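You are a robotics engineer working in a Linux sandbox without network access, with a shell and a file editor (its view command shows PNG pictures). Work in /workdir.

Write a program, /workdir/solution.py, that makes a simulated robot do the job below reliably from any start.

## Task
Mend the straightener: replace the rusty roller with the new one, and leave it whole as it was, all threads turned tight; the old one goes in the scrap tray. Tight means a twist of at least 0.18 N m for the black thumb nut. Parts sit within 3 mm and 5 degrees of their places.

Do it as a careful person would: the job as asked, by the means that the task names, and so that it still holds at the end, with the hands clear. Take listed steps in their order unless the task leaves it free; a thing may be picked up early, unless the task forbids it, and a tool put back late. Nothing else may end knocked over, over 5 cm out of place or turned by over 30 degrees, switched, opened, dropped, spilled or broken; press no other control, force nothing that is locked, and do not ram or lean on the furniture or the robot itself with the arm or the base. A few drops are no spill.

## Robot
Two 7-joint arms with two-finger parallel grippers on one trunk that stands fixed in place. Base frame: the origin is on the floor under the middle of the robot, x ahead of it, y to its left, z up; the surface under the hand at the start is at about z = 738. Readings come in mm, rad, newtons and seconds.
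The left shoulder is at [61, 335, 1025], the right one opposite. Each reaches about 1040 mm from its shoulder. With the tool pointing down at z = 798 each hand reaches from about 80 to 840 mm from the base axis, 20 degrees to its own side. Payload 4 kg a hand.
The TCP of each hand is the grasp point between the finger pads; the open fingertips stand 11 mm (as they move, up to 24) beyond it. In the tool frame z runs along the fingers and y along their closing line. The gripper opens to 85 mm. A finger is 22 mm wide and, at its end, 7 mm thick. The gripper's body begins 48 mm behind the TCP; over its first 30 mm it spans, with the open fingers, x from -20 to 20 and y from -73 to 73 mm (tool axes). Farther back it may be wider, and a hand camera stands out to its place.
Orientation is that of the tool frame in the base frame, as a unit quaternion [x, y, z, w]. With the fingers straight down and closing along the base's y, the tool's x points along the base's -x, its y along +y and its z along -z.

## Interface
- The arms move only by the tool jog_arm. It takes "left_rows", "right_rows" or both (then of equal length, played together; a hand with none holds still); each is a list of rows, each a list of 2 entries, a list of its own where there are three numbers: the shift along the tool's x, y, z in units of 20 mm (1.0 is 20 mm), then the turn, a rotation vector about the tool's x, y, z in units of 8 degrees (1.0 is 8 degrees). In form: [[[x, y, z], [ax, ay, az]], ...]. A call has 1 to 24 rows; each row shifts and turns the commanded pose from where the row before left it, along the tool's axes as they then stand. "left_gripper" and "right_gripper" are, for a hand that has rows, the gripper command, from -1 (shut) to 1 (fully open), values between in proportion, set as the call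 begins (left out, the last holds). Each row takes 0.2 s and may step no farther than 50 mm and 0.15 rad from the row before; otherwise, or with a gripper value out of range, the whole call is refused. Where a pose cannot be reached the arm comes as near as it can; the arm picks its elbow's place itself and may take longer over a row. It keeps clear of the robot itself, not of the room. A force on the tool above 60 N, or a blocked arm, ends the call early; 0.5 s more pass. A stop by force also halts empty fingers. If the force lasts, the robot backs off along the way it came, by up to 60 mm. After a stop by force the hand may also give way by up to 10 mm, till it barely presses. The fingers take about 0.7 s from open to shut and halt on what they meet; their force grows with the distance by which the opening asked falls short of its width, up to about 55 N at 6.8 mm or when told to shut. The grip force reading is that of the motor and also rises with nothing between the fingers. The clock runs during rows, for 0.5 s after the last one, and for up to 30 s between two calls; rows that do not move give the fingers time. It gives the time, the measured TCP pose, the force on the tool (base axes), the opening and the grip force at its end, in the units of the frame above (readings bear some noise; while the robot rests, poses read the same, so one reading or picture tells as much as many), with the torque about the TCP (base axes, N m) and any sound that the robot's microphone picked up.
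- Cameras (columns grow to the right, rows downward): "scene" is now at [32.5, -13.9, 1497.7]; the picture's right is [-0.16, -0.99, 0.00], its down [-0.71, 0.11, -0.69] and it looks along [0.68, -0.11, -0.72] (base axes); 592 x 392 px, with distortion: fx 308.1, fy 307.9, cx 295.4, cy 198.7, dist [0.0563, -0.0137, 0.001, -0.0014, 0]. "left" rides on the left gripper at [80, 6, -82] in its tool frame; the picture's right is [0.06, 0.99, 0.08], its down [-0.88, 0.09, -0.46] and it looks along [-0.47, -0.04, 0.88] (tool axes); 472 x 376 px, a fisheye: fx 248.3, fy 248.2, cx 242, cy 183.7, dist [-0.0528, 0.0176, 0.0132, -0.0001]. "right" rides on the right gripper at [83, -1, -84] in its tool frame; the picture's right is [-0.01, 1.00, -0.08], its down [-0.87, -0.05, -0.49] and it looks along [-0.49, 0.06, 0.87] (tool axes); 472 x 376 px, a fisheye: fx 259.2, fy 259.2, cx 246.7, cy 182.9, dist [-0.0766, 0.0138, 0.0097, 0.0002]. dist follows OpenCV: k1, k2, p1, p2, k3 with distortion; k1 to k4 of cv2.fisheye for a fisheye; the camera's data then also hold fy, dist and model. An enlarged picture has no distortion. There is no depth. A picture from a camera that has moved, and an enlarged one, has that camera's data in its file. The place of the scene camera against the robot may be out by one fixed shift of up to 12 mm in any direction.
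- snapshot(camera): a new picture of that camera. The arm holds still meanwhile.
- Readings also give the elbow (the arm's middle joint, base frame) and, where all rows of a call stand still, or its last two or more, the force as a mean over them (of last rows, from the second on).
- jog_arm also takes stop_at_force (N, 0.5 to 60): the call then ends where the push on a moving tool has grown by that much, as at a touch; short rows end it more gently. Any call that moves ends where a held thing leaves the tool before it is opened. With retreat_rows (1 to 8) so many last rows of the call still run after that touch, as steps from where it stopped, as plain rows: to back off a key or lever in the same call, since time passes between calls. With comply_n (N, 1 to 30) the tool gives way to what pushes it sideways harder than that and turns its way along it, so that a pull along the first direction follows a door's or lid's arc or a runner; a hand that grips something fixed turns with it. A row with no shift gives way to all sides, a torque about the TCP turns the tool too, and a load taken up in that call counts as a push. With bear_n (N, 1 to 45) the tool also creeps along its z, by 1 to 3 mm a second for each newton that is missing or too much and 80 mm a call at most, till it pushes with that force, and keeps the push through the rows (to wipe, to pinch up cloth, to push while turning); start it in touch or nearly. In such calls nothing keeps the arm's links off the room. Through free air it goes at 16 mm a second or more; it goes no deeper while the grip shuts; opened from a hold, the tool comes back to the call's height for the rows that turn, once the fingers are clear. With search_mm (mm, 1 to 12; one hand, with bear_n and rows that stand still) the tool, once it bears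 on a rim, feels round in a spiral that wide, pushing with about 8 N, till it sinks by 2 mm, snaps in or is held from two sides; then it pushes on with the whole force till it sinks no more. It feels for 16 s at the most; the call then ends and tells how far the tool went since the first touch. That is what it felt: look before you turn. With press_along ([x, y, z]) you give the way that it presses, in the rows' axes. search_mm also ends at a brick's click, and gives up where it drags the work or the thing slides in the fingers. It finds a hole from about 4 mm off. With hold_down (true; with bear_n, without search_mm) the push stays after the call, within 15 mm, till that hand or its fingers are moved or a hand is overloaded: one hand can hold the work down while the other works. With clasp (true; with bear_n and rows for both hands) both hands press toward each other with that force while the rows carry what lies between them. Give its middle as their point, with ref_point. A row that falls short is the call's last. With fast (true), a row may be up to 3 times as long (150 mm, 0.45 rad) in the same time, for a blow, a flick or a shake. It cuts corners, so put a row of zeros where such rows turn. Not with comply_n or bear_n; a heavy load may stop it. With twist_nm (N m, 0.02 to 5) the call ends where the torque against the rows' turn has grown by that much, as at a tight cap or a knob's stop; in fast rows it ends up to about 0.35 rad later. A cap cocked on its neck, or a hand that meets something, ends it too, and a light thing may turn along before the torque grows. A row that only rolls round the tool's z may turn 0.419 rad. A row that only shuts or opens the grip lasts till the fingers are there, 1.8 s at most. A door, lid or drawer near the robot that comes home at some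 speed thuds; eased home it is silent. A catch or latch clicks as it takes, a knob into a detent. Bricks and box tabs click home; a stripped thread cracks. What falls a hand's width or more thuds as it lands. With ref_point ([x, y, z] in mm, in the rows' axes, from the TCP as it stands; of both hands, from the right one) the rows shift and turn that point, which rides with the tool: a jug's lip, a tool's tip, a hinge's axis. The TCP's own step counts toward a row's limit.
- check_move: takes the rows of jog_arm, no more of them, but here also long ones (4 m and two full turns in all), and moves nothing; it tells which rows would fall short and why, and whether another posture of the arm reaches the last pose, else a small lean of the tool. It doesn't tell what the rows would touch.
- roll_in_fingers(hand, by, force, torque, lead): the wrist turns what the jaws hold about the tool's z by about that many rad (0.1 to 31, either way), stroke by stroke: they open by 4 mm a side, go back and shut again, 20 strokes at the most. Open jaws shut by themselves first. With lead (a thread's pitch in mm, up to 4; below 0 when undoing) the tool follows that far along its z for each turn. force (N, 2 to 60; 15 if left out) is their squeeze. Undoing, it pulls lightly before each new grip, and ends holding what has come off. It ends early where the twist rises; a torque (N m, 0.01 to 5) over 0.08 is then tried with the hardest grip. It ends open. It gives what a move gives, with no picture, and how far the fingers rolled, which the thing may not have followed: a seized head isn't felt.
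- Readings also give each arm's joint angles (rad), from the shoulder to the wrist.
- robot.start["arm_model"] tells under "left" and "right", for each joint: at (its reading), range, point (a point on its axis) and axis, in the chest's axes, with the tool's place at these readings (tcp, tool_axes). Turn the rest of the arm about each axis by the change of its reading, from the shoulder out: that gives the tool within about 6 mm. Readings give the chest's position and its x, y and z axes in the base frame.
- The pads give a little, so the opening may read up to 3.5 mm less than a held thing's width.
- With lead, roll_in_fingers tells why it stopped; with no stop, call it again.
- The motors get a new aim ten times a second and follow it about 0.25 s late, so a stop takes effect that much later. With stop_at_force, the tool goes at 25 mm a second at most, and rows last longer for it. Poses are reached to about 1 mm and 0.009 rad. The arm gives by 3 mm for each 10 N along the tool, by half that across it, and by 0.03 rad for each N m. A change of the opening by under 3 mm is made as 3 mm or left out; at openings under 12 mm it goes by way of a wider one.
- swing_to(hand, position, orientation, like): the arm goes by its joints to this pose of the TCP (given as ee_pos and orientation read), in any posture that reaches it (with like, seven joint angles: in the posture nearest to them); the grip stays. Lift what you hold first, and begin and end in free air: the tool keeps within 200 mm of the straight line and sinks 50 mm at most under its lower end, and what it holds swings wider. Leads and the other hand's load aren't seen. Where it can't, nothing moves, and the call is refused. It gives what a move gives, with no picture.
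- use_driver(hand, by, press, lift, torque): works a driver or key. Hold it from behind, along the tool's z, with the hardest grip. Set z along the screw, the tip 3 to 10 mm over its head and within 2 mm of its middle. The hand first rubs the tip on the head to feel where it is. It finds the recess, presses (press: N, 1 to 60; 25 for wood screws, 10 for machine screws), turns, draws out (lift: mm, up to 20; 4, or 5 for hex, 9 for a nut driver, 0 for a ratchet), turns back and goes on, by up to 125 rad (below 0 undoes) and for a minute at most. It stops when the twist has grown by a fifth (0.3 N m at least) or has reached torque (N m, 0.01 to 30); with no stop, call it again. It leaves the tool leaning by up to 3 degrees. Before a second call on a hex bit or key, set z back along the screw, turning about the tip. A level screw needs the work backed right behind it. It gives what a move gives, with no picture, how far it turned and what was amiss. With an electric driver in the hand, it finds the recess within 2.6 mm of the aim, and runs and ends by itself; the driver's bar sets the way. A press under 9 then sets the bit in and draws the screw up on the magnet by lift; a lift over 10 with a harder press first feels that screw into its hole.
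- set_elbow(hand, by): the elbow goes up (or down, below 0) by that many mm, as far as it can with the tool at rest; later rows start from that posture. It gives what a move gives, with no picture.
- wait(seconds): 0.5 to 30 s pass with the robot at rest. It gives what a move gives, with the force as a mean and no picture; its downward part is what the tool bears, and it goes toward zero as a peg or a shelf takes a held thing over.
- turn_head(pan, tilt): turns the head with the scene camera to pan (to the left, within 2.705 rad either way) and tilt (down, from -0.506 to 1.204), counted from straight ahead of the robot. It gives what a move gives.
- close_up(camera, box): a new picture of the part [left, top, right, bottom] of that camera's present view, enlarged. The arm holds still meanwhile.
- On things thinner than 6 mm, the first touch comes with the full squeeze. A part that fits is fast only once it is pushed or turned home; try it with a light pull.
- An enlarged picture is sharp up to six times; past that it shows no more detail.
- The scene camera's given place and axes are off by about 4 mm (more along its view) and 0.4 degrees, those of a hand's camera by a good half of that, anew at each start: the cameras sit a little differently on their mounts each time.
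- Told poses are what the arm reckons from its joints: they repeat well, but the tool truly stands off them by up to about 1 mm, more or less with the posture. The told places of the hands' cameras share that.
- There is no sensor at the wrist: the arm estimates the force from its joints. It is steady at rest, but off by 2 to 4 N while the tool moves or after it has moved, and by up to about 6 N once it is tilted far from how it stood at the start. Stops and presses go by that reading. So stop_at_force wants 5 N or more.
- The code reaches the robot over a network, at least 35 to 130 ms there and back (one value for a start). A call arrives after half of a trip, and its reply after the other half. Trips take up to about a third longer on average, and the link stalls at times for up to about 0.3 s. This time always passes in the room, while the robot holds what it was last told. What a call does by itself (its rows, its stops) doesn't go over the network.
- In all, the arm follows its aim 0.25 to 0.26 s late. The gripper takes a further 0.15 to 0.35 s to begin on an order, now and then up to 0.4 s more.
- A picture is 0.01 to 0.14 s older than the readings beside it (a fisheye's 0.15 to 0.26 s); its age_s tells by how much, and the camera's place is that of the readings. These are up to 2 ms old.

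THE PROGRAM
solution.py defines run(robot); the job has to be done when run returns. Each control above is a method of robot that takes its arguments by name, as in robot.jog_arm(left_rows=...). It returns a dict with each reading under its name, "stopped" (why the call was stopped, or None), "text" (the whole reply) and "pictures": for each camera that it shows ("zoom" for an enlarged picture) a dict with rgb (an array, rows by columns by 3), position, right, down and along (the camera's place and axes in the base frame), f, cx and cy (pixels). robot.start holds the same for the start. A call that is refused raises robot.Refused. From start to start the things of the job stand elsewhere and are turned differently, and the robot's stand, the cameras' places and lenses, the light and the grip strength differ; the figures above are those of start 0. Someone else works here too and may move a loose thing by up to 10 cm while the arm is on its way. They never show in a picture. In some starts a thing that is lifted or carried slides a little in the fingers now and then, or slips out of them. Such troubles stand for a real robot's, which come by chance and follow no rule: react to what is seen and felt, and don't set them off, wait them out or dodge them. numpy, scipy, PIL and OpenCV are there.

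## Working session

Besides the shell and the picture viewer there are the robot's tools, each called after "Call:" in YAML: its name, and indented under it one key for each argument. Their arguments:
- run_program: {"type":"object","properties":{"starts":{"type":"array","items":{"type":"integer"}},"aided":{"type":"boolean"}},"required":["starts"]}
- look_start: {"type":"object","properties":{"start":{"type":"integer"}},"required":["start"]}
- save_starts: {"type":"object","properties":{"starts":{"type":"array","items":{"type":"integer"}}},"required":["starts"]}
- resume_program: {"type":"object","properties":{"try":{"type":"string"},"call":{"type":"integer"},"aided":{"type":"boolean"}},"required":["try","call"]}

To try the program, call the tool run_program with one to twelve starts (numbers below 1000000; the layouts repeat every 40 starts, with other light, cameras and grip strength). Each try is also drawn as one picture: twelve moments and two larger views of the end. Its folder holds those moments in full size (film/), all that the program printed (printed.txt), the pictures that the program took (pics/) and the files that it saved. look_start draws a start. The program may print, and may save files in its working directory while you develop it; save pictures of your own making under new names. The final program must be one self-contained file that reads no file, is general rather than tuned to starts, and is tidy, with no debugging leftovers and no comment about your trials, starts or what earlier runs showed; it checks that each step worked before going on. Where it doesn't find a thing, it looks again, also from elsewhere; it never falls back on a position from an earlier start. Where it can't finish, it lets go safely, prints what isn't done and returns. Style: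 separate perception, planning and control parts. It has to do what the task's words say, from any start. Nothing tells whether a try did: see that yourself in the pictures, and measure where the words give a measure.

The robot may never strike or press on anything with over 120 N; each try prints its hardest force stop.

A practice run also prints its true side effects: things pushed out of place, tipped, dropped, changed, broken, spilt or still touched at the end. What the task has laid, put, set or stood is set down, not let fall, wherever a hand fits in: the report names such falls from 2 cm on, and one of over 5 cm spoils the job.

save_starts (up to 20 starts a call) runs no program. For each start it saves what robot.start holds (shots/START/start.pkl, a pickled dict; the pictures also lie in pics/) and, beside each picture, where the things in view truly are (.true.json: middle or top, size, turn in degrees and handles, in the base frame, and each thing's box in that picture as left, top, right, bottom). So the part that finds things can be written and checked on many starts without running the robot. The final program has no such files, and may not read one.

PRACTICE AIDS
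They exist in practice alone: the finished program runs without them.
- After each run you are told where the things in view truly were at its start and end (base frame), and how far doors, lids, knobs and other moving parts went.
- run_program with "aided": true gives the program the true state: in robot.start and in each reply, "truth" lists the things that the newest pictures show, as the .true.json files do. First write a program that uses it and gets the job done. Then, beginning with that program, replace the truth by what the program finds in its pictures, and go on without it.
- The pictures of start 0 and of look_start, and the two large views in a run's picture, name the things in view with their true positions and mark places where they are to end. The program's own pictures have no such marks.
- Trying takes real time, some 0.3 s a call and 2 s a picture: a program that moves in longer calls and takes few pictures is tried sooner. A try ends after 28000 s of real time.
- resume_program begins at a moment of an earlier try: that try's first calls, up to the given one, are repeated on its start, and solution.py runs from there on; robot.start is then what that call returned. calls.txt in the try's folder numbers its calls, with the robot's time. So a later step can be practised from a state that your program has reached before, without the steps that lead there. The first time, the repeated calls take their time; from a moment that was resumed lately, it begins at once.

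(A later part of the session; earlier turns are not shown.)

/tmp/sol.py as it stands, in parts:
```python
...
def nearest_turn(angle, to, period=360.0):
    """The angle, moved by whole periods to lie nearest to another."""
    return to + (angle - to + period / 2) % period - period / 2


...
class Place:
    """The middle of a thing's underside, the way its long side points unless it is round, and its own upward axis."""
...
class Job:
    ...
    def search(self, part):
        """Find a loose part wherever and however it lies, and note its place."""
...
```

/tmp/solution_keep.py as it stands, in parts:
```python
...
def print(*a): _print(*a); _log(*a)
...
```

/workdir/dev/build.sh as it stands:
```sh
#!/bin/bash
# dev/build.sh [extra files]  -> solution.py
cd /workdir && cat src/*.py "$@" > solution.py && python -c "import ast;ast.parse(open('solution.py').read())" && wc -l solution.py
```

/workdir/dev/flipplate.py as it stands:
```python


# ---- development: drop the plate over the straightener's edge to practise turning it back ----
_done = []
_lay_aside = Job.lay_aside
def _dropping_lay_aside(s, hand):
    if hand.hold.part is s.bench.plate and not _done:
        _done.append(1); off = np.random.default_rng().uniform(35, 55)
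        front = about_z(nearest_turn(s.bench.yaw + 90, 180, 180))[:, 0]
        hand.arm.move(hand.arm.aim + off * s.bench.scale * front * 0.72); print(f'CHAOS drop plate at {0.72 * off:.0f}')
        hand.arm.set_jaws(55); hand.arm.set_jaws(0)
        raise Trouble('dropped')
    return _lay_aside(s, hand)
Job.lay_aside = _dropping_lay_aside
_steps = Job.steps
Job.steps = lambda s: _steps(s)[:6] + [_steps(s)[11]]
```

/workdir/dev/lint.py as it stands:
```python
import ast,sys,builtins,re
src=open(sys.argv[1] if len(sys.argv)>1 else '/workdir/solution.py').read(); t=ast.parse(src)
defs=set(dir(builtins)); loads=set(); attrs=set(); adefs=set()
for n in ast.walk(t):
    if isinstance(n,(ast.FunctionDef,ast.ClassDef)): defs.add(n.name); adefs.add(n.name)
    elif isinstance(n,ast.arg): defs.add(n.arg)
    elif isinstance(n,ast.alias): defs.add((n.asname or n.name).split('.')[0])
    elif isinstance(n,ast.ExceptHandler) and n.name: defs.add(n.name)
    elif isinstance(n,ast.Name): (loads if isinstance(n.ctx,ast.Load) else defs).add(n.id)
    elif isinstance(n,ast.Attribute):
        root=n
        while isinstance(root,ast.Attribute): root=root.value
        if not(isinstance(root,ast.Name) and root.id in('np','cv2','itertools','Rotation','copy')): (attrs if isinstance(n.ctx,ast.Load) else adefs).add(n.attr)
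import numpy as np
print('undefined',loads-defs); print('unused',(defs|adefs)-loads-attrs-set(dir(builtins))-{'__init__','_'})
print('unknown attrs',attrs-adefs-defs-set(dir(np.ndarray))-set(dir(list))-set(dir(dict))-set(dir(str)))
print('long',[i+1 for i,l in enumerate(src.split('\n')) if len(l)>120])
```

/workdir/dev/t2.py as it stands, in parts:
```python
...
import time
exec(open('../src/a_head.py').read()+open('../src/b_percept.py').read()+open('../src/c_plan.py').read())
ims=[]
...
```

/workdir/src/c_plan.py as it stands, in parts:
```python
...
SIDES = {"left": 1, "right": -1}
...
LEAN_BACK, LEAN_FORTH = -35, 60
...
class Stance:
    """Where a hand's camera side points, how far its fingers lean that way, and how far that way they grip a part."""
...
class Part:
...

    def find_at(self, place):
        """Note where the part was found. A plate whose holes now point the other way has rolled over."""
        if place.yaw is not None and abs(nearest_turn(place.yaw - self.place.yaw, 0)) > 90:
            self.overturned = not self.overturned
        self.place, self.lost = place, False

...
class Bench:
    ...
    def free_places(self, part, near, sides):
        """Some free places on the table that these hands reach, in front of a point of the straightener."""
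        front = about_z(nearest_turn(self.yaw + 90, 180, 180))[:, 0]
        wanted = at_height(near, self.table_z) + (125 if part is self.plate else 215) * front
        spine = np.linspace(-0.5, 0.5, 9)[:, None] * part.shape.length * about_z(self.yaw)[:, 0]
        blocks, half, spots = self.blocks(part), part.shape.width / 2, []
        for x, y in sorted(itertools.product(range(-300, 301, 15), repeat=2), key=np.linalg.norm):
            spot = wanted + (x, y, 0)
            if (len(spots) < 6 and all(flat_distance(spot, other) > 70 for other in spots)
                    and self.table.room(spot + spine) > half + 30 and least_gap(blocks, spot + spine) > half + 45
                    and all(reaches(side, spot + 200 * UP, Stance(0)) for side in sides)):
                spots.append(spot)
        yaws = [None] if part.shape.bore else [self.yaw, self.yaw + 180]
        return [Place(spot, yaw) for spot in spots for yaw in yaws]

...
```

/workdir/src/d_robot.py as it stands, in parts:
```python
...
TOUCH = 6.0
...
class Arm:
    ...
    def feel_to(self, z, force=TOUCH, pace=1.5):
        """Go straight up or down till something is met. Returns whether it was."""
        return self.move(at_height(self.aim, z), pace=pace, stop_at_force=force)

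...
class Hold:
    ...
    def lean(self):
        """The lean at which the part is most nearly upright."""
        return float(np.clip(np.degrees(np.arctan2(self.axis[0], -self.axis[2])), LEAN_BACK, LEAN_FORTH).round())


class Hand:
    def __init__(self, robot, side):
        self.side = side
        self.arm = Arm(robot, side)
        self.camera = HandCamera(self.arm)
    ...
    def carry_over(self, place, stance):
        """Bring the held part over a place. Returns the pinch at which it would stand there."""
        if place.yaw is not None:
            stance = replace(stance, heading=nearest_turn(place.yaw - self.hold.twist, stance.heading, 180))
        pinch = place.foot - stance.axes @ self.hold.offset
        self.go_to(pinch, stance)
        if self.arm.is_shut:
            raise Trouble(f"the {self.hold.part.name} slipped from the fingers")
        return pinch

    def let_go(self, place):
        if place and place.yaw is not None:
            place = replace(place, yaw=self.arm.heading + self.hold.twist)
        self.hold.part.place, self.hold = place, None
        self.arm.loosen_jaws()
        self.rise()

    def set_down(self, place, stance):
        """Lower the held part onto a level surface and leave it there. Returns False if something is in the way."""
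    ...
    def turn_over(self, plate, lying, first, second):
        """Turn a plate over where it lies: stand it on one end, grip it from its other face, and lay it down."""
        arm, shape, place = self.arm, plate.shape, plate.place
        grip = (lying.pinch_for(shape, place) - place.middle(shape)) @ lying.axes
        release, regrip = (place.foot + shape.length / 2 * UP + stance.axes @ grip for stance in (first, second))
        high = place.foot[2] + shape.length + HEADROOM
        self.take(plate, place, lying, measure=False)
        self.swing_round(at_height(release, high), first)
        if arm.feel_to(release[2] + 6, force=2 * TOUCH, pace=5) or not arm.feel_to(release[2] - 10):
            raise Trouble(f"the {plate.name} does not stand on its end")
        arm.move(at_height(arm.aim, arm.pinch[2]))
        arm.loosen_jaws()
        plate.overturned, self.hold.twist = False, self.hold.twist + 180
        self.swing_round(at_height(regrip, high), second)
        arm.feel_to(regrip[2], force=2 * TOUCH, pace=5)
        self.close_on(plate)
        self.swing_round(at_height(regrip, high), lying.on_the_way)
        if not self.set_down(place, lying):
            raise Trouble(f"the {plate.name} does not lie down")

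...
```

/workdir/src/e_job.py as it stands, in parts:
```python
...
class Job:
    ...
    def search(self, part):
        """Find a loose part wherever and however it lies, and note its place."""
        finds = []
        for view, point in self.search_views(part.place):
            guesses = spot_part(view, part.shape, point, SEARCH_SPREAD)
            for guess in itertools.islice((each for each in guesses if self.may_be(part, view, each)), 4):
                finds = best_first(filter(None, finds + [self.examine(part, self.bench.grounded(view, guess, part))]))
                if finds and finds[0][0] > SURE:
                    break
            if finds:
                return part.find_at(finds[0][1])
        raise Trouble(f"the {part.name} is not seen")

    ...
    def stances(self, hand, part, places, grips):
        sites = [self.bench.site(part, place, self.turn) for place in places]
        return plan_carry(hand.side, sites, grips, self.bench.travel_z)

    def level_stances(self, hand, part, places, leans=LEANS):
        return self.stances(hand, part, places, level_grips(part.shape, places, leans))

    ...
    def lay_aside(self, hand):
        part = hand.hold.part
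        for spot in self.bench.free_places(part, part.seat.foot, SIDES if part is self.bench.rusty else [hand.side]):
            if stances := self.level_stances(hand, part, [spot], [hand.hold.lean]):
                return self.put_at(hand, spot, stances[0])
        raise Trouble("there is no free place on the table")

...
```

```bash
cd /workdir; grep -n "turn_over" runs/031_start19/log.txt; n=$(grep -n "> turn_over" runs/031_start19/log.txt | head -1 | cut -d: -f1); sed -n "$((n-12)),$((n+60))p" runs/031_start19/log.txt | cut -c1-260; echo ------; n=$(grep -n "> turn_over" runs/031_start0/log.txt | head -1 | cut -d: -f1); sed -n "$((n-2)),$((n+50))p" runs/031_start0/log.txt | cut -c1-220
```

```text
325:   > turn_over right top plate S(107,-35) S(107,55) S(-73,55)
        = crossing_of_sights [[view,[624.56, -186.64, 749.95]],[view,[624.52, -184.31, 749.95]]] -> [625.35, -184.81, 755.36] (0.0s)
        = crossing_of_sights [[view,[607.36, -129.07, 749.95]],[view,[607.34, -126.74, 749.95]]] -> [608.38, -127.99, 755.35] (0.0s)
       = fit_plate [view,view] plate [601.7, -159.96, 749.95] -> [[602.16, -160.78, 749.49],[-0.0, -0.0, -1.0],106.64] (0.3s)
      = fit_part [view,view] plate [601.7, -159.96, 749.95] 739.95 -> [1.00,P([ 602.16 -160.78  739.95],106.64)] (0.3s)
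     = examine  -> [1.00,P([ 602.16 -160.78  739.95],106.64)] (0.3s)
    > confirm top plate right
     > inspect right plate P([ 602.16 -160.78  739.95],106.64) 15
      #199 409s mv [ 569.8 -170.9  863.7] S(17,0) e [ 0.4  0.  -0.2] [0.1 0.  0.1] F [0.4 0.2 0. ] Tz 0.1 w 9.9  
      #201 pic right [146, 25, 358, 237] 
      = find_part view plate [602.16, -160.78, 739.95] 17 -> [P([ 602.41 -160.63  739.95],106.61)] (0.1s)
     = inspect  -> P([ 602.41 -160.63  739.95],106.61) (0.1s)
    = confirm  -> True (0.1s)
   > turn_over right top plate S(107,-35) S(107,55) S(-73,55)
    > take right top plate P([ 602.41 -160.63  739.95],106.61) S(107,-35)
     #202 414s mv [ 590.4 -120.4  863.7] S(107,0) e [0.  0.  0.2] [-0.2  0.1 -0.1] F [ 1.1 -0.5 -0.1] Tz 0.17 w 9.9  [ 0.1  0.8 -0.5  1.3  0.4  1.2  1.2]
     #203 415s mv [ 590.4 -120.4  863.7] S(107,-35) e [1.  0.1 0.1] [-0.  -0.2  0.2] F [-0.7 -0.8  2. ] Tz 0.19 w 56.4  
     > reach_round right plate P([ 602.41 -160.63  739.95],106.61) S(107,-35)
      #204 420s mv [ 590.4 -120.4  783.2] S(107,-35) e [-0.   0.8  0.7] [-0.1 -0.   0.2] F [-1.5 -0.5  1.4] Tz 0.42 w 56.4  
      #205 422s mv [ 590.4 -120.4  753.2] S(107,-35) e [-0.2 -0.5  0.6] [-0.  -0.2  0.2] F [-1.2  0.   1.4] Tz 0.52 w 56.4  
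     #206 424s jaws 0 w 46.9 52.1 F [-1.4  0.3  1.3] Tz 0.52 0.23 
     > lift right top plate P([ 602.08 -160.38  739.95],106.61) False
      > hold_at right top plate P([ 602.08 -160.38  739.95],106.61)
      = hold_at  -> Hold([-26.44   0.09  35.36],0.18) (0.0s)
      #207 425s mv [ 590.4 -120.4  863.7] S(107,-35) e [-1.2 -0.6 -0. ] [0.1 0.1 0.1] F [-1.  -0.8 -2.6] Tz 0.3 w 46.9  [ 0.6  0.9 -0.2  1.1  0.7  1.5  0.9]
    > swing_round right [604.6, -167.63, 979.91] S(107,55)
     #208 428s mv [ 590.  -120.6  979.9] S(107,-35) e [0.4 0.8 0.8] [-0.   0.1  0.1] F [-0.1 -0.5 -1.9] Tz 0.18 w 46.9  
     #209 430s mv [ 604.6 -167.6  979.9] S(107,0) e [-0.4  1.1  0.2] [0.  0.3 0. ] F [ 0.1  1.  -2.9] Tz 0.21 w 46.9  
     #210 431s mv [ 604.6 -167.6  979.9] S(107,0) e [0.2 0.4 0.8] [0.  0.3 0.3] F [-0.1  0.5 -2.7] Tz 0.08 w 46.9  
     #211 433s mv [ 604.6 -167.6  979.9] S(107,55) e [ 0.2 -0.2  0.4] [ 0.1 -0.2 -0.1] F [ 0.   2.9 -3.3] Tz 0.03 w 46.9  
    #212 436s mv [ 604.7 -167.7  892.9] S(107,55) e [-0.   0.2 39.1] [-0.   0.1 -0.2] F [-0.4  3.5  0.8] Tz 0.1 w 46.9 13 (right hand): the force on the tool changed by as much as 
While trying to take the top plate off: the top plate does not stand on its end
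 > clear_hands 
  > give_up_hold right
   #213 437s jaws 0 w 46.9 52.7 F [-0.5  3.3  0.5] Tz 0.1 0.1 
   #214 438s mv [ 604.7 -167.7  938.5] S(107,55) e [-0.1 -0.1 -0.1] [-0.1  0.  -0.2] F [-0.5  2.7 -3. ] Tz -0.21 w 46.9  
   #215 440s mv [ 604.7 -167.7  873.7] S(107,55) e [-0.   0.1 58.4] [-0.   0.1 -0.2] F [-0.2  2.5  0.5] Tz 0.05 w 46.9 5 (right hand): the force on the tool changed by as much as  
   #216 440s jaws 0 w 46.9 52.9 F [-0.1  2.5  0.3] Tz 0.05 0.04 
   #217 442s mv [ 604.7 -167.7  739.9] S(107,55) e [ -0.2  -0.1 192.1] [-0.1  0.2 -0.3] F [0.  2.6 0.1] Tz 0.04 w 46.9 3 (right hand): the force on the tool changed by as much as  
   > let_go right P([ 604.43 -167.78  739.95],106.61)
    #218 443s jaws 57 w 57.8 0.0 F [0.1 2.7 0.1] Tz 0.04 0.07 
  #219 444s mv [ 604.7 -167.7  932. ] S(107,40) e [-0.7  0.4 -0.1] [-0.1 -0.1 -0.1] F [-0.3  1.7 -1. ] Tz 0.0 w 57.8  [-0.4  1.  -0.7  1.1 -0.1  1.4  1.8]
  #220 447s mv [ 275. -360. 1045.] S(0,0) e [-0.3 -0.   0.5] [0.2 0.2 0. ] F [0.9 0.6 0.1] Tz 0.07 w 57.8  
 > take_off top plate
  > make_ready top plate right
   > locate top plate right
    > inspect right plate P([ 710.36 -172.17  802.62],-97.74) 3
     #222 453s mv [ 673.4 -181.1  908.4] S(14,0) e [-1.5  2.8 -0.4] [ 0.3 -0.4 -0.1] F [-0.5  0.5  0.6] Tz 0.18 w 57.8  
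     #224 pic right [149, 25, 356, 232] TRUTH ('yellow top plate', (478.0, -203.0, 764.0), 17.0, 90)
     = find_part view plate [710.36, -172.17, 802.62] 5 -> [] (0.1s)
    > search top plate
     #225 456s mv [ 616.5 -164.2 1058.2] S(17,0) e [-0.8  0.9  0.6] [ 0.5  0.1 -0.1] F [ 1.   0.1 -0.2] Tz -0.01 w 57.8  
     #227 pic right [169, 50, 339, 220] 
     #228 458s mv [ 667.7 -341.  1055.6] S(-1,10) e [ 0.6 -0.1 -0.5] [ 0.5 -0.  -0.2] F [ 0.3  1.  -0.1] Tz 0.07 w 57.8  
     #230 pic right [167, 55, 339, 227] 
     #231 461s mv [ 523.1 -321.6 1058.2] S(1,0) e [-0.2  0.2 -0.2] [0.2 0.1 0. ] F [ 0.6  0.2 -0.3] Tz 0.01 w 57.8  
     #233 pic right [167, 50, 339, 221] 
     #234 465s mv [ 672.3  -21.1 1055.6] S(27,10) e [-0.3  0.5 -0.2] [-0.1 -0.2 -0.1] F [-0.5  1.3 -0.5] Tz 0.18 w 57.8  
     #236 pic right [167, 55, 338, 226] 
     #237 468s mv [ 520.9  -14.7 1058.2] S(34,0) e [-0.5 -0.7  0.5] [0.1 0.1 0.1] F [-0.5  0.   1. ] Tz -0.03 w 57.8  
     #239 pic right [166, 49, 337, 220] 
     #240 471s mv [ 714.8 -192.  1049.9] S(12,20) e [ 0.1 -0.8 -0.3] [ 0.1 -0.1  0. ] F [-0.3  1.3 -0.2] Tz -0.1 w 57.8  
     #242 pic right [170, 63, 336, 228] 
     #243 475s mv [ 670.4 -556.9 1055.6] S(-20,10) e [ 1.  -0.2 -0.6] [ 0.4 -0.2 -0.2] F [-0.7  1.2 -0.1] Tz 0.11 w 57.8  
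     #245 pic right [168, 55, 337, 224] 
     #246 478s mv [ 521.6 -577.8 1058.2] S(-28,0) e [ 1.   0.6 -1.1] [-0.  -0.1 -0.1] F [0.1 1.  0.2] Tz 0.22 w 57.8  
     #248 pic right [166, 49, 338, 221] 
     #249 482s mv [ 275. -360. 1045.] S(0,0) e [ 0.3  0.5 -0.9] [-0.1  0.1 -0.2] F [ 0.4  0.7 -0.9] Tz 0.06 w 57.8  
     #250 485s mv [ 668.2  234.8 1055.6] S(-9,10) e [-0.3 -0.4 -0.1] [ 0.1 -0.1  0.1] F [ 0.5  0.8 -1.2] Tz 0.03 w 85.1  
     #252 pic left [161, 47, 343, 230] 
     #253 488s mv [ 522.8  225.4 1058.2] S(-13,0) e [-0.3 -1.   0.6] [0.  0.2 0. ] F [2.7 1.4 0.1] Tz 0.18 w 85.1  
     #255 pic left [163, 43, 343, 224] 
     #256 491s mv [ 275.  360. 1045.] S(0,0) e [-0.4  0.1 -0.2] [-0.2  0.   0.2] F [0.7 1.4 0.8] Tz 0.08 w 85.1  
     #257 495s mv [ 632.5 -762.8 1049.9] S(-37,20) e [0.6 0.3 0.1] [-0.  -0.  -0.4] F [-0.2  0.1  0.2] Tz 0.2 w 57.8  
------
     = inspect  -> P([ 611.12 -148.8   736.95],75.33) (0.1s)
    = confirm  -> True (0.1s)
   > turn_over right top plate S(-105,-35) S(108,55) S(-72,55)
    > take right top plate P([ 611.12 -148.8   736.95],75.33) S(-105,-35)
     #217 425s mv [ 601.7 -185.   850.4] S(-105,0) e [-0.2  1.1 -0.1] [-0.1 -0.1  0. ] F [-0.1 -0.3  0.6] Tz -0.09 w 10.1  [ 0.5  0.8  0.4  1.3 -0.3  1.1 -1.9]
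     #218 427s mv [ 601.7 -185.   850.4] S(-105,-35) e [-0.5 -0.3 -0.5] [-0.2  0.   0. ] F [ 0.3 -0.1  1.2] Tz 0.03 w 50.8  
     > reach_round right plate P([ 611.12 -148.8   736.95],75.33) S(-105,-35)
      #219 431s mv [ 601.7 -185.   780.2] S(-105,-35) e [-0.1 -0.2 -0.2] [-0.2  0.   0. ] F [0.2 0.1 1.5] Tz -0.1 w 50.8  
      #220 433s mv [ 601.7 -185.   750.2] S(-105,-35) e [-0.3  0.1 -0.7] [-0.2 -0.   0.1] F [-0.5 -0.6  0.4] Tz -0.05 w 50.8  
     #221 435s jaws 0 w 41.8 54.0 F [-0.2 -0.9  0.8] Tz -0.05 -0.11 
     > lift right top plate P([ 611.03 -148.55  736.95],75.33) False
      > hold_at right top plate P([ 611.03 -148.55  736.95],75.33)
      = hold_at  -> Hold([-23.32  -0.03  31.84],180.02) (0.0s)
      #222 436s mv [ 601.7 -185.   850.4] S(-105,-35) e [-0.  -0.  -0.4] [-0.2  0.3  0.1] F [ 0.  -0.1 -1.8] Tz -0.06 w 41.8  [-0.1  0.7 -0.   1.6 -0.8  0.8 -1.2]
    > swing_round right [613.61, -156.38, 953.78] S(108,55)
     #223 438s mv [ 601.6 -185.   953.8] S(-105,-35) e [ 0.3  0.2 -0.4] [-0.  -0.2  0.1] F [-1.   0.  -0.4] Tz -0.17 w 41.8  
     #224 440s mv [ 613.6 -156.4  953.8] S(-105,0) e [0.4 0.4 0.1] [-0.  -0.3  0. ] F [-0.3 -0.3 -1.3] Tz -0.07 w 41.8  
     #226 447s mv [ 613.6 -156.4  953.8] S(108,0) e [ 0.2 -0.  -0.2] [-0.1  0.2  0.2] F [ 0.1 -0.5 -2.1] Tz 0.04 w 41.8  
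     #227 449s mv [ 613.6 -156.4  953.8] S(108,55) e [ 0.2 -0.4  0.7] [ 0.2 -0.2 -0.1] F [ 0.3 -0.6  1.3] Tz -0.05 w 41.8  
    #228 453s mv [ 613.7 -156.5  873.7] S(108,55) e [-0.3  0.3 -0.7] [ 0.1  0.2 -0.3] F [ 0.8 -0.7  0.6] Tz 0.19 w 41.8  
    #229 455s mv [ 613.7 -156.5  857.7] S(108,55) e [ 0.  -0.2  9.9] [ 0.   0.1 -0.3] F [ 0.7 -1.2  3.7] Tz 0.12 w 41.8 7 (right hand): the force on the tool changed by as much as  
    #230 456s mv [ 613.7 -156.5  867.6] S(108,55) e [-0.  -0.2 -0. ] [ 0.2  0.1 -0.2] F [ 0.7 -1.1  3.7] Tz 0.12 w 41.8  [-0.4  1.3 -0.9  1.  -0.1  1.4  1.9]
    #231 457s jaws 52 w 51.8 0.1 F [ 0.6 -1.2  3.7] Tz 0.12 0.13 
    > swing_round right [608.62, -141.22, 953.78] S(-72,55)
     #232 460s mv [ 613.7 -156.6  953.8] S(108,55) e [-0.2  0.1 -0.4] [ 0.   0.1 -0.3] F [ 0.6 -0.1  3. ] Tz 0.04 w 51.8  
     #233 462s mv [ 608.6 -141.2  953.8] S(108,0) e [-0.3 -1.1 -0.5] [0.2 0.1 0.2] F [-0.3 -0.7  0.3] Tz 0.0 w 51.8  
     #234 467s mv [ 608.6 -141.2  953.8] S(-72,0) e [-0.8  0.5 -0.8] [ 0.2 -0.1 -0.1] F [ 0.4 -0.9 -0.3] Tz -0.02 w 51.8  
     #235 470s mv [ 608.6 -141.2  953.8] S(-72,55) e [0.3 0.4 0.3] [-0.1  0.2  0.1] F [-2.8 -0.4 -0.7] Tz 0.35 w 51.8  
    #236 474s mv [ 608.7 -141.1  867.7] S(-72,55) e [-0.3  0.4  0.2] [-0.2  0.1  0. ] F [-3.3  0.3  0.4] Tz 0.45 w 51.8  
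    #237 476s jaws 0 w 41.8 53.8 F [-3.1  0.5  0.4] Tz 0.45 0.43 
    > swing_round right [608.62, -141.22, 953.78] S(-105,0)
     #238 478s mv [ 608.7 -141.1  953.8] S(-72,55) e [-0.3  0.1  0.5] [-0.2 -0.   0. ] F [-3.5 -0.1 -2.9] Tz 0.34 w 41.8  
     #239 480s mv [ 608.6 -141.2  953.8] S(-72,0) e [-0.1  0.7  0.5] [ 0.2  0.3 -0.2] F [-1.1  0.4 -0.6] Tz 0.01 w 41.8  
     #240 482s mv [ 608.6 -141.2  953.8] S(-105,0) e [ 0.5  0.1 -0.2] [-0.3 -0.2 -0.1] F [-0.6 -0.4 -2. ] Tz 0.0 w 41.8  
     #241 483s mv [ 608.6 -141.2  953.8] S(-105,0) e [ 0.2  0.  -0.2] [-0.3 -0.2 -0.1] F [-0.6 -0.5 -2. ] Tz 0.01 w 41.8  
    > set_down right P([ 611.12 -148.8   736.95],75.33) S(-105,-35)
     > carry_over right P([ 611.12 -148.8   736.95],75.33) S(-105,-35)
      #242 484s mv [ 601.6 -184.9  850.4] S(-105,0) e [0.5 0.1 0.1] [ 0.2 -0.1 -0.1] F [ 0.1  0.2 -1.1] Tz -0.03 w 41.8  [ 0.4  0.8  0.3  1.3 -0.2  1.1 -1.9]
      #243 485s mv [ 601.6 -184.9  850.4] S(-105,-35) e [-0.3 -0.1  0.4] [ 0.1  0.1 -0.2] F [-0.2 -0.8 -0.9] Tz -0.04 w 41.8  
     = carry_over  -> [601.61, -184.94, 749.66] (0.0s)
     #244 490s mv [ 601.6 -184.9  757.7] S(-105,-35) e [-0.2 -0.4  0.7] [-0.  -0.4 -0.1] F [ 0.2 -0.4  1.5] Tz 0.08 w 41.8  
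     #245 492s mv [ 601.6 -184.9  739.7] S(-105,-35) e [ 0.  -0.5 13.5] [-0.1 -0.4  0. ] F [-0.2  0.1  2. ] Tz -0.1 w 41.8 7 (right hand): the force on the tool changed by as much as  
     > let_go right P([ 611.12 -148.8   736.95],75.33)
      #246 493s jaws 52 w 51.5 0.1 F [-0.2  0.2  1.6] Tz -0.1 0.01 
      #247 494s mv [ 601.6 -184.9  850.4] S(-105,-35) e [-0.5 -0.3  0.2] [0.  0.3 0. ] F [-0.5 -0.5  1.5] Tz -0.12 w 51.5  [-0.2  0.7 -0.1  1.6 -0.7  0.8 -1.2]
    = set_down  -> True (0.0s)
   > locate top plate right
    > inspect right plate P([ 691.51 -169.72  792.71],-102.36) 3
     #248 496s mv [ 601.5 -185.   850.4] S(-105,0) e [ 0.3 -0.9 -0.1] [ 0.   0.2 -0.1] F [ 0.1 -0.2  0.3] Tz -0.07 w 51.5  [ 0.4  0.8  0.3  1.3 -0.2  1.1 -1.9]
     #249 499s mv [ 654.7 -179.1  897.2] S(14,0) e [-0.2 -0.2  0.4] [-0.2  0.1 -0.1] F [-0.3  0.6 -0.1] Tz -0.08 w 51.5  
     #251 pic right [121, 0, 336, 215] TRUTH ('yellow top plate', (611.0, -149.0, 743.0), -105.0, 0)
     = find_part view plate [691.51, -169.72, 792.71] 5 -> [] (0.1s)
    > search top plate
```

```bash
cd /workdir; ls runs/031_start19/film | head -20; python - <<'E'
import glob,re
seen={}
for f in sorted(glob.glob('runs/0[23]*_start*/log.txt')):
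    L=open(f).read().split('\n')
    st=int(f.split('start')[1].split('/')[0])%40
    t=None
    for l in L:
        m=re.search(r'> take \w+ top plate P\(.*\) S\((-?\d+),(-?\d+)\)',l)
        if m and t is None: t=int(m.group(1))
        m=re.search(r'> set_down \w+ P\(\[.*\],(-?[\d.]+)\) S\((-?\d+),(-?\d+)\)',l)
        if m and t is not None:
            seen[st]=(t,int(m.group(2)));break
print(len(seen),{k:v for k,v in seen.items() if abs(v[0]-v[1])>20})
E
grep -h "TRUTH.*yellow top plate" runs/02[0-8]*/log.txt | wc -l
```

```text
00_0s.png
01_38s.png
02_63s.png
03_103s.png
04_134s.png
05_204s.png
06_261s.png
07_366s.png
08_453s.png
09_623s.png
10_730s.png
11_838s.png
40 {18: (94, -90), 17: (103, -77), 24: (88, -93), 33: (101, -79), 0: (78, -105), 9: (81, -99)}
374
```

```bash
cd /workdir; grep -n "^def \|^class " src/b_percept.py; sed -n '/^def fit_plate/,/^def fit_part/p' src/b_percept.py; sed -n '/^def fit_part/,$p' src/b_percept.py; sed -n '/^def spot_part/,/^def /p' src/b_percept.py
```

```text
8:class View:
74:def edges_of(rgb):
82:def correlate(edges, kernel):
86:class TopView:
136:def spokes(count):
141:def outline(centre, radius):
145:def is_yellow(rgb):
150:def is_red(rgb):
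155:def is_brown(rgb):
160:def is_brassy(rgb):
164:def is_grey(rgb):
168:def centre_on_edges(view, centre, radii):
190:def find_rings(view, ring, around, spread):
200:def match_pattern(model, seen):
208:def find_plate_holes(view, around, spread, scale=1.0, doubt=0.2):
233:def find_part(view, shape, near, spread):
245:def find_patch(view, around, spread, has_colour, lengths, widths):
260:def find_plate_roughly(view, around, spread):
264:def find_tray(view, around, spread):
268:def colour_share(view, has_colour, centre, inner, outer):
273:def crossing_of_sights(sightings):
280:def fit_camera_error(sightings, z):
296:def ring_edges(ring, middle, axis, eye):
317:def ring_axes(ring, count=160):
325:class RingMatcher:
369:def refine_ring(views, ring, middle, axis, cells):
378:def judge_ring(view, ring, middle, axis, cells):
384:def spot_rings(view, ring, around, spread):
401:def fit_ring(views, ring, near, table_z):
419:def fit_plate(views, plate, near):
430:def settle(shape, table_z, middle, axis, yaw=None):
442:def spot_part(view, shape, around, spread):
451:def fit_part(views, shape, near, table_z):
465:class BareTable:
def fit_plate(views, plate, near):
    """The middle, axis and yaw of a plate that lies roughly level near a point, or None."""
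    seen = [find_plate_holes(view, near, 35, plate.length / PLATE.length) for view in views]
    if any(holes is None for holes in seen):
        return None
    holes = np.array([crossing_of_sights(list(zip(views, points))) for points in zip(*seen)])
    normal = np.linalg.svd(holes - holes.mean(0))[2][2]
    top, yaw, _ = match_pattern(SEATS, holes)
    return top - plate.height / 2 * UP, normal, yaw


def settle(shape, table_z, middle, axis, yaw=None):
    """A fitted pose as a place, made upright and put on the table if it nearly is."""
    if axis[2] < 0 and not shape.neck_width:
        axis = -axis
    if np.hypot(*axis[:2]) < (0.4 if shape.bore else 0.06):
        axis = np.sign(axis[2]) * UP
    foot = middle - shape.height / 2 * axis
    if abs(foot[2] - shape.sag(axis) - table_z) < 6:
        foot[2] = table_z + shape.sag(axis)
    return Place(foot, yaw, axis)


def spot_part(view, shape, around, spread):
    """Points near which a part of this shape may lie, seen in a wide look at a point of the table."""
    if shape.bore:
        yield from (place.middle(shape) for place in find_part(view, shape, around, spread))
        yield from spot_rings(view, shape, around, spread)
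    elif rough := find_plate_roughly(view, around + 40 * UP, spread):
        yield rough.foot


def fit_part(views, shape, near, table_z):
def fit_part(views, shape, near, table_z):
    """A part that lies in any way near a point, from two views, as (sureness, place), or None."""
    if not shape.bore:
        pose = fit_plate(views, shape, near)
        return pose and (1.0, settle(shape, table_z, *pose))
    if shape.is_plain_ring:
        standing = [find_part(view, shape, at_height(near, table_z), 20) for view in views]
        for one, other in itertools.product(*standing):
            if flat_distance(one.foot, other.foot) < 2.5:
                return 1.0, one
    wholeness, *pose = fit_ring(views, shape, near, table_z)
    return (wholeness, settle(shape, table_z, *pose)) if wholeness > 0.2 else None


class BareTable:
    """How much plain table top lies round each point near the straightener."""

    def __init__(self, view, around):
        self.top = TopView(view, around, 450, finest=2.0)
        image = cv2.GaussianBlur(np.log(self.top.rgb + 20), (0, 0), 1.2)
        steps = cv2.morphologyEx(image, cv2.MORPH_GRADIENT, np.ones((3, 3))).max(-1)
        _, regions = cv2.connectedComponents(((steps < 0.1) & self.top.shown).astype(np.uint8), connectivity=4)
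        table = 1 + np.bincount(self.top.value(regions, around + 150 * spokes(72)), minlength=2)[1:].argmax()
        self.distances = cv2.distanceTransform((regions == table).astype(np.uint8), cv2.DIST_L2, 5) * self.top.step

    def room(self, points):
        return float(self.top.value(self.distances, points).min())


def spot_part(view, shape, around, spread):
    """Points near which a part of this shape may lie, seen in a wide look at a point of the table."""
    if shape.bore:
        yield from (place.middle(shape) for place in find_part(view, shape, around, spread))
        yield from spot_rings(view, shape, around, spread)
    elif rough := find_plate_roughly(view, around + 40 * UP, spread):
        yield rough.foot


def fit_part(views, shape, near, table_z):
```

```bash
cd /workdir; cat dev/ed.py; python - <<'E'
def rep(f,a,b):
    p='src/'+f; s=open(p).read(); assert s.count(a)==1,(f,a,s.count(a)); open(p,'w').write(s.replace(a,b))
rep('c_plan.py','[Place(spot, yaw) for spot in spots for yaw in yaws]','[Place(spot, yaw) for yaw in yaws for spot in spots]')
rep('d_robot.py','''LEAN_BACK, LEAN_FORTH).round())

''','''LEAN_BACK, LEAN_FORTH).round())

    def heading_for(self, place):
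        """The heading at which the part is turned as this place says; None where any will do."""
        return None if place.yaw is None else place.yaw - self.twist

''')
rep('d_robot.py','nearest_turn(place.yaw - self.hold.twist, stance.heading, 180)','nearest_turn(self.hold.heading_for(place), stance.heading)')
rep('d_robot.py','''        if place and place.yaw is not None:
            place = replace(place, yaw=self.arm.heading + self.hold.twist)
        self.hold.part.place''','''        self.hold.part.place''')
rep('d_robot.py','''        if arm.feel_to(release[2] + 6, force=2 * TOUCH, pace=5) or not arm.feel_to(release[2] - 10):
''','''        if not (arm.feel_to(release[2] + 6, force=2 * TOUCH, pace=5) or arm.feel_to(release[2] - 10)):
''')
rep('d_robot.py','''        plate.overturned, self.hold.twist = False, self.hold.twist + 180
''','''        plate.note_place(replace(place, yaw=place.yaw + 180))
        self.hold.twist += 180
''')
rep('d_robot.py','if not self.set_down(place, lying):','if not self.set_down(plate.place, lying):')
rep('c_plan.py','''    def find_at(self, place):
        """Note where the part was found. A plate whose holes now point the other way has rolled over."""''','''    def note_place(self, place):
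        """Note where the part has come to lie. A plate whose holes now point the other way is on its other face."""''')
rep('e_job.py','part.find_at(','part.note_place(')
rep('e_job.py','''        part = hand.hold.part
        for spot in self.bench.free_places(part, part.seat.foot, SIDES if part is self.bench.rusty else [hand.side]):
            if stances := self.level_stances(hand, part, [spot], [hand.hold.lean]):''','''        hold, part = hand.hold, hand.hold.part
        for spot in self.bench.free_places(part, part.seat.foot, SIDES if part is self.bench.rusty else [hand.side]):
            if stances := self.stances(hand, part, [spot], [[Stance(hold.heading_for(spot), hold.lean)]]):''')
E
grep -n "nearest_turn(.*180)" src/*.py; cat /tmp/flip.py | head -60
```

```text
class Ed:
    def __init__(s,n):
        import glob; s.f=glob.glob(f'/workdir/src/{n}_*.py')[0] if len(n)==1 else n; s.t=open(s.f).read()
    def rep(s,a,b,count=1):
        assert s.t.count(a)>=1 and (count==0 or s.t.count(a)==count),(s.t.count(a),a); s.t=s.t.replace(a,b); return s.w()
    def cut(s,a,b,new=''):
        i=s.t.index(a); j=s.t.index(b,i) if b else len(s.t); s.t=s.t[:i]+new+s.t[j:]; return s.w()
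    def w(s): open(s.f,'w').write(s.t); return s
src/c_plan.py:365:        front = about_z(nearest_turn(self.yaw + 90, 180, 180))[:, 0]
import sys; sys.path.insert(0,'/tmp')
from sol import *
import json,pickle
for s in range(40):
    st=pickle.load(open(f'shots/{s}/start.pkl','rb')); T=[]
    for c in ('scene','left','right'):
        t=json.load(open(f'shots/{s}/pics/000_{c}.true.json')); T+=t if isinstance(t,list) else t['things']
    pl=[t for t in T if 'plate' in t['name']][0]; k=pl['size'][0]/196; top=np.array([*pl['centre'][:2],pl['foot_top_z'][1]])
    b=Bench(top+k*SEATS@about_z(pl['yaw']).T,View(st['pictures']['scene']))
    tr=[t for t in T if t['name']=='scrap'][0]; b.tray=Place(at_height(tr['top'],b.table_z+29),tr['yaw']); b.tray_doubt=0
    rs=[t for t in T if t['name']=='roller' and t['centre'][2]<pl['centre'][2]-45]
    b.new.place=Place(at_height(rs[0]['centre'] if rs else b.centre+(80,0,0),b.table_z))
    for n in b.nuts: n.place=b.free_places(n,n.seat.foot,['right'])[0]
    p=b.plate; side='right'
    fell=Place(b.point(np.array([0,-95*k,0])),b.yaw+180); p.place=fell
    near=min(b.studs,key=lambda x:flat_distance(x,shoulder(side))); spots=b.free_places(p,near,SIDES)
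    carry=lambda pls,g:plan_carry(side,[b.site(p,x) for x in pls],g,b.travel_z)
    seatable=lambda x:bool(carry([x,p.seat],level_grips(p.shape,[x,p.seat],LEANS)))
    ok=[x for x in spots if plan_turn_over(side,b.site(p,x))]
    here=plan_turn_over(side,b.site(p,fell))
    go=fell if here else next((x for x in ok if carry([fell,x],righting_grips(fell,x,1))),None)
    go=go and replace(go,yaw=go.yaw+180)
    then=go and (seatable(go) or ('via' if any(seatable(x) and carry([go,x],righting_grips(go,x,1)) for x in spots) else None))
    print(s,'here' if here else '',len(ok),'/',len(spots),'->',then,end=' | ')
```

```bash
cd /workdir; dev/build.sh && python dev/lint.py; cp solution.py /tmp/sol.py; cp solution.py /tmp/clean_v7.py; python /tmp/flip.py; echo; dev/build.sh dev/shim.py dev/flipplate.py
```

```text
1789 solution.py
undefined set()
unused {'run'}
unknown attrs {'swing_to', 'as_matrix', 'turn_head', 'close_up', 'fun', 'jog_arm', 'Refused', 'as_rotvec', 'snapshot', 'wait', 'apply'}
long []
0 here 4 / 12 -> True | 1 here 6 / 12 -> True | 2 here 6 / 12 -> True | 3 here 4 / 12 -> True | 4 here 0 / 10 -> True | 5 here 6 / 12 -> True | 6 here 8 / 12 -> True | 7 here 2 / 8 -> True | 8 here 4 / 12 -> True | 9 here 4 / 10 -> True | 10 here 6 / 12 -> True | 11  0 / 6 -> None | 12 here 4 / 10 -> None | 13 here 4 / 12 -> True | 14 here 6 / 12 -> True | 15 here 2 / 12 -> True | 16 here 2 / 8 -> True | 17 here 4 / 10 -> True | 18 here 8 / 12 -> True | 19 here 0 / 0 -> True | 20 here 2 / 12 -> True | 21 here 4 / 10 -> True | 22 here 6 / 12 -> True | 23 here 2 / 10 -> True | 24 here 0 / 8 -> True | 25 here 2 / 10 -> True | 26 here 4 / 12 -> True | 27 here 2 / 12 -> True | 28 here 6 / 12 -> True | 29 here 4 / 10 -> True | 30 here 6 / 12 -> True | 31 here 4 / 12 -> True | 32 here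 4 / 12 -> True | 33 here 2 / 8 -> True | 34 here 4 / 12 -> True | 35 here 4 / 12 -> True | 36 here 8 / 12 -> True | 37 here 6 / 10 -> True | 38 here 2 / 12 -> True | 39 here 4 / 8 -> True | 
1880 solution.py
```

Call:
run_program:
  starts: [19,0,17,33,5,27]
  aided: true

```text
start 19: the program ran to its end; ended at 833 s after 505 calls; force stops 0; side effects: none; picture: runs/032_start19/film.png
truly, at the start (base frame, mm): roller middle [541.0, -426.0, 749.0], turned 114.0 degrees; roller middle [692.0, -201.0, 783.0], turned -98.0 degrees; brass spacer middle [692.0, -201.0, 797.0], turned -98.0 degrees; yellow top plate middle [712.0, -174.0, 809.0], turned -98.0 degrees; black thumb nut middle [724.0, -83.0, 827.0], turned -63.0 degrees; black thumb nut middle [699.0, -264.0, 826.0], turned -6.0 degrees; rusty roller middle [700.0, -142.0, 783.0], turned -98.0 degrees; scrap top [639.0, 95.0, 745.0], turned -119.0 degrees; scrap tray middle [639.0, 95.0, 755.0], turned -119.0 degrees
truly, at the end (base frame, mm): roller middle [735.0, -117.0, 783.0], turned -98.0 degrees; roller middle [727.0, -176.0, 783.0], turned -98.0 degrees; brass spacer middle [727.0, -176.0, 797.0], turned -98.0 degrees; roller middle [719.0, -235.0, 783.0], turned -98.0 degrees; brass spacer middle [719.0, -235.0, 797.0], turned -98.0 degrees; roller middle [541.0, -426.0, 749.0], turned 114.0 degrees; brass spacer middle [701.0, -142.0, 797.0], turned -98.0 degrees; roller middle [693.0, -201.0, 783.0], turned -98.0 degrees; brass spacer middle [693.0, -201.0, 797.0], turned -98.0 degrees; yellow top plate middle [628.0, -282.0, 752.0], turned 112.0 degrees; black thumb nut middle [511.0, -54.0, 751.0], turned 78.0 degrees; black thumb nut middle [486.0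, -235.0, 751.0], turned 70.0 degrees; rusty roller middle [701.0, -142.0, 783.0], turned -98.0 degrees; scrap top [639.0, 95.0, 745.0], turned -119.0 degrees
CHAOS drop plate at 31
While trying to take the top plate off: dropped
While trying to take the top plate off: stopped in row 3 (right hand): the held thing left the tool; the commanded pose is now the measured one
While trying to take the top plate off: stopped in row 3 (right hand): the held thing left the tool; the commanded pose is now the measured one
While trying to take the top plate off: the top plate is not in the fingers
While trying to take the top plate off: the top plate is not seen
While trying to take the top plate off: the top plate is not seen
While trying to take the top plate off: the top plate is not seen
While trying to take the top plate off: the top plate is not seen
Not done: take the top plate off; put the top plate on

start 0: the program ran to its end; ended at 469 s after 244 calls; force stops 0; side effects: none; picture: runs/032_start0/film.png
truly, at the start (base frame, mm): roller middle [671.0, -329.0, 745.0], turned -80.0 degrees; roller middle [684.0, -141.0, 775.0], turned -102.0 degrees; roller middle [672.0, -192.0, 775.0], turned -102.0 degrees; yellow top plate middle [691.0, -169.0, 798.0], turned -102.0 degrees; black thumb nut middle [709.0, -90.0, 813.0], turned -167.0 degrees; black thumb nut middle [674.0, -249.0, 813.0], turned 63.0 degrees; scrap top [807.0, -26.0, 742.0], turned -90.0 degrees
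truly, at the end (base frame, mm): roller middle [671.0, -329.0, 745.0], turned -80.0 degrees; brass spacer middle [716.0, -121.0, 787.0], turned -102.0 degrees; roller middle [705.0, -172.0, 775.0], turned -102.0 degrees; brass spacer middle [705.0, -172.0, 787.0], turned -102.0 degrees; roller middle [693.0, -224.0, 775.0], turned -102.0 degrees; brass spacer middle [693.0, -224.0, 787.0], turned -102.0 degrees; roller middle [684.0, -141.0, 775.0], turned -102.0 degrees; roller middle [672.0, -192.0, 775.0], turned -102.0 degrees; yellow top plate middle [691.0, -169.0, 798.0], turned -103.0 degrees; black thumb nut middle [498.0, -45.0, 746.0], turned -82.0 degrees; black thumb nut middle [464.0, -204.0, 746.0], turned -78.0 degrees; rusty roller middle [716.0, -121.0, 775.0], turned -102.0 degrees; scrap top [807.0, -26.0, 742.0], turned -90.0 degrees
CHAOS drop plate at 37
While trying to take the top plate off: dropped
The straightener is mended.

start 17: the program ran to its end; ended at 645 s after 321 calls; force stops 0; side effects: none; picture: runs/032_start17/film.png
truly, at the start (base frame, mm): roller middle [637.0, -57.0, 750.0], turned -85.0 degrees; roller middle [690.0, -45.0, 779.0], turned -77.0 degrees; roller middle [702.0, -96.0, 779.0], turned -77.0 degrees; yellow top plate middle [709.0, -67.0, 802.0], turned -77.0 degrees; black thumb nut middle [691.0, 10.0, 816.0], turned -176.0 degrees; black thumb nut middle [728.0, -145.0, 817.0], turned -45.0 degrees; scrap top [592.0, 158.0, 746.0], turned -81.0 degrees; scrap tray middle [592.0, 158.0, 757.0], turned -81.0 degrees
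truly, at the end (base frame, mm): roller middle [710.0, -14.0, 779.0], turned -77.0 degrees; brass spacer middle [710.0, -14.0, 791.0], turned -77.0 degrees; roller middle [637.0, -57.0, 750.0], turned -85.0 degrees; brass spacer middle [723.0, -64.0, 791.0], turned -77.0 degrees; roller middle [735.0, -115.0, 779.0], turned -77.0 degrees; brass spacer middle [735.0, -115.0, 791.0], turned -77.0 degrees; roller middle [691.0, -45.0, 779.0], turned -76.0 degrees; brass spacer middle [690.0, -45.0, 791.0], turned -76.0 degrees; roller middle [703.0, -96.0, 779.0], turned -76.0 degrees; yellow top plate middle [710.0, -67.0, 802.0], turned -77.0 degrees; black thumb nut middle [482.0, -41.0, 751.0], turned 19.0 degrees; black thumb nut middle [519.0, -196.0, 751.0], turned 103.0 degrees; rusty roller middle [723.0, -64.0, 779.0], turned -77.0 degrees; scrap top [592.0, 158.0, 746.0], turned -81.0 degrees
CHAOS drop plate at 31
While trying to take the top plate off: dropped
The straightener is mended.

start 33: the program ran to its end; ended at 532 s after 280 calls; force stops 0; side effects: none; picture: runs/032_start33/film.png
truly, at the start (base frame, mm): roller middle [597.0, -119.0, 741.0], turned -123.0 degrees; roller middle [675.0, -210.0, 775.0], turned -79.0 degrees; yellow top plate middle [685.0, -178.0, 801.0], turned -79.0 degrees; black thumb nut middle [668.0, -89.0, 817.0], turned -84.0 degrees; black thumb nut middle [701.0, -267.0, 816.0], turned -79.0 degrees; rusty roller middle [664.0, -152.0, 775.0], turned -79.0 degrees; scrap top [773.0, 113.0, 737.0], turned -97.0 degrees; scrap tray middle [773.0, 113.0, 748.0], turned -97.0 degrees
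truly, at the end (base frame, mm): roller middle [689.0, -117.0, 775.0], turned -79.0 degrees; brass spacer middle [689.0, -117.0, 788.0], turned -79.0 degrees; roller middle [700.0, -175.0, 775.0], turned -79.0 degrees; brass spacer middle [700.0, -175.0, 788.0], turned -79.0 degrees; roller middle [710.0, -233.0, 775.0], turned -79.0 degrees; brass spacer middle [710.0, -233.0, 788.0], turned -79.0 degrees; roller middle [597.0, -119.0, 741.0], turned -123.0 degrees; roller middle [675.0, -210.0, 775.0], turned -79.0 degrees; yellow top plate middle [685.0, -178.0, 801.0], turned -80.0 degrees; black thumb nut middle [457.0, -129.0, 743.0], turned 131.0 degrees; black thumb nut middle [490.0, -306.0, 743.0], turned -11.0 degrees; rusty roller middle [664.0, -152.0, 775.0], turned -79.0 degrees; scrap top [773.0, 113.0, 737.0], turned -97.0 degrees
CHAOS drop plate at 39
While trying to take the top plate off: dropped
The straightener is mended.

start 5: the program ran to its end; ended at 483 s after 249 calls; force stops 0; side effects: none; picture: runs/032_start5/film.png
truly, at the start (base frame, mm): roller middle [672.0, -172.0, 776.0], turned -99.0 degrees; roller middle [540.0, -391.0, 746.0], turned 82.0 degrees; yellow top plate middle [682.0, -200.0, 799.0], turned -99.0 degrees; black thumb nut middle [694.0, -121.0, 813.0], turned -15.0 degrees; black thumb nut middle [670.0, -279.0, 812.0], turned -99.0 degrees; rusty roller middle [664.0, -224.0, 776.0], turned -99.0 degrees; scrap top [771.0, 126.0, 743.0], turned -113.0 degrees; leaflet middle [844.0, -248.0, 863.0], turned -98.0 degrees; scrap tray middle [771.0, 126.0, 754.0], turned -113.0 degrees
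truly, at the end (base frame, mm): roller middle [703.0, -150.0, 776.0], turned -99.0 degrees; brass spacer middle [703.0, -150.0, 788.0], turned -99.0 degrees; roller middle [695.0, -202.0, 776.0], turned -99.0 degrees; brass spacer middle [695.0, -202.0, 788.0], turned -99.0 degrees; roller middle [687.0, -253.0, 776.0], turned -99.0 degrees; brass spacer middle [687.0, -253.0, 788.0], turned -99.0 degrees; roller middle [672.0, -172.0, 776.0], turned -99.0 degrees; brass spacer middle [672.0, -172.0, 788.0], turned -99.0 degrees; roller middle [540.0, -391.0, 746.0], turned 82.0 degrees; brass spacer middle [664.0, -224.0, 788.0], turned -99.0 degrees; yellow top plate middle [682.0, -199.0, 799.0], turned -99.0 degrees; black thumb nut middle [481.0, -89.0, 748.0], turned -152.0 degrees; black thumb nut middle [458.0, -246.0, 748.0], turned -161.0 degrees; rusty roller middle [664.0, -224.0, 776.0], turned -99.0 degrees; scrap top [771.0, 126.0, 743.0], turned -113.0 degrees
CHAOS drop plate at 34
While trying to take the top plate off: dropped
The straightener is mended.

start 27: the program ran to its end; ended at 578 s after 309 calls; force stops 0; side effects: none; picture: runs/032_start27/film.png
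truly, at the start (base frame, mm): roller middle [572.0, -222.0, 750.0], turned 15.0 degrees; brass spacer middle [607.0, -10.0, 798.0], turned -86.0 degrees; roller middle [611.0, -70.0, 784.0], turned -86.0 degrees; brass spacer middle [611.0, -70.0, 798.0], turned -86.0 degrees; yellow top plate middle [624.0, -39.0, 811.0], turned -86.0 degrees; black thumb nut middle [619.0, 53.0, 826.0], turned -4.0 degrees; black thumb nut middle [630.0, -131.0, 826.0], turned -86.0 degrees; rusty roller middle [607.0, -10.0, 784.0], turned -86.0 degrees; scrap top [571.0, 245.0, 746.0], turned -115.0 degrees; scrap tray middle [571.0, 245.0, 756.0], turned -115.0 degrees
truly, at the end (base frame, mm): roller middle [636.0, 22.0, 784.0], turned -86.0 degrees; brass spacer middle [636.0, 22.0, 798.0], turned -86.0 degrees; roller middle [640.0, -38.0, 784.0], turned -86.0 degrees; brass spacer middle [640.0, -38.0, 798.0], turned -86.0 degrees; roller middle [644.0, -98.0, 784.0], turned -86.0 degrees; brass spacer middle [644.0, -98.0, 798.0], turned -86.0 degrees; roller middle [572.0, -222.0, 750.0], turned 15.0 degrees; brass spacer middle [607.0, -9.0, 798.0], turned -85.0 degrees; roller middle [611.0, -70.0, 784.0], turned -86.0 degrees; brass spacer middle [611.0, -69.0, 798.0], turned -86.0 degrees; yellow top plate middle [625.0, -39.0, 811.0], turned -86.0 degrees; black thumb nut middle [404.0, 39.0, 752.0], turned 81.0 degrees; black thumb nut middle [416.0, -146.0, 752.0], turned -143.0 degrees; rusty roller middle [607.0, -10.0, 784.0], turned -86.0 degrees; scrap top [571.0, 245.0, 746.0], turned -115.0 degrees; scrap tray middle [571.0, 245.0, 756.0], turned -115.0 degrees
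CHAOS drop plate at 26
While trying to take the top plate off: dropped
While trying to take the top plate off: stopped in row 13 (right hand): the held thing left the tool; the commanded pose is now the measured one
The straightener is mended.
```

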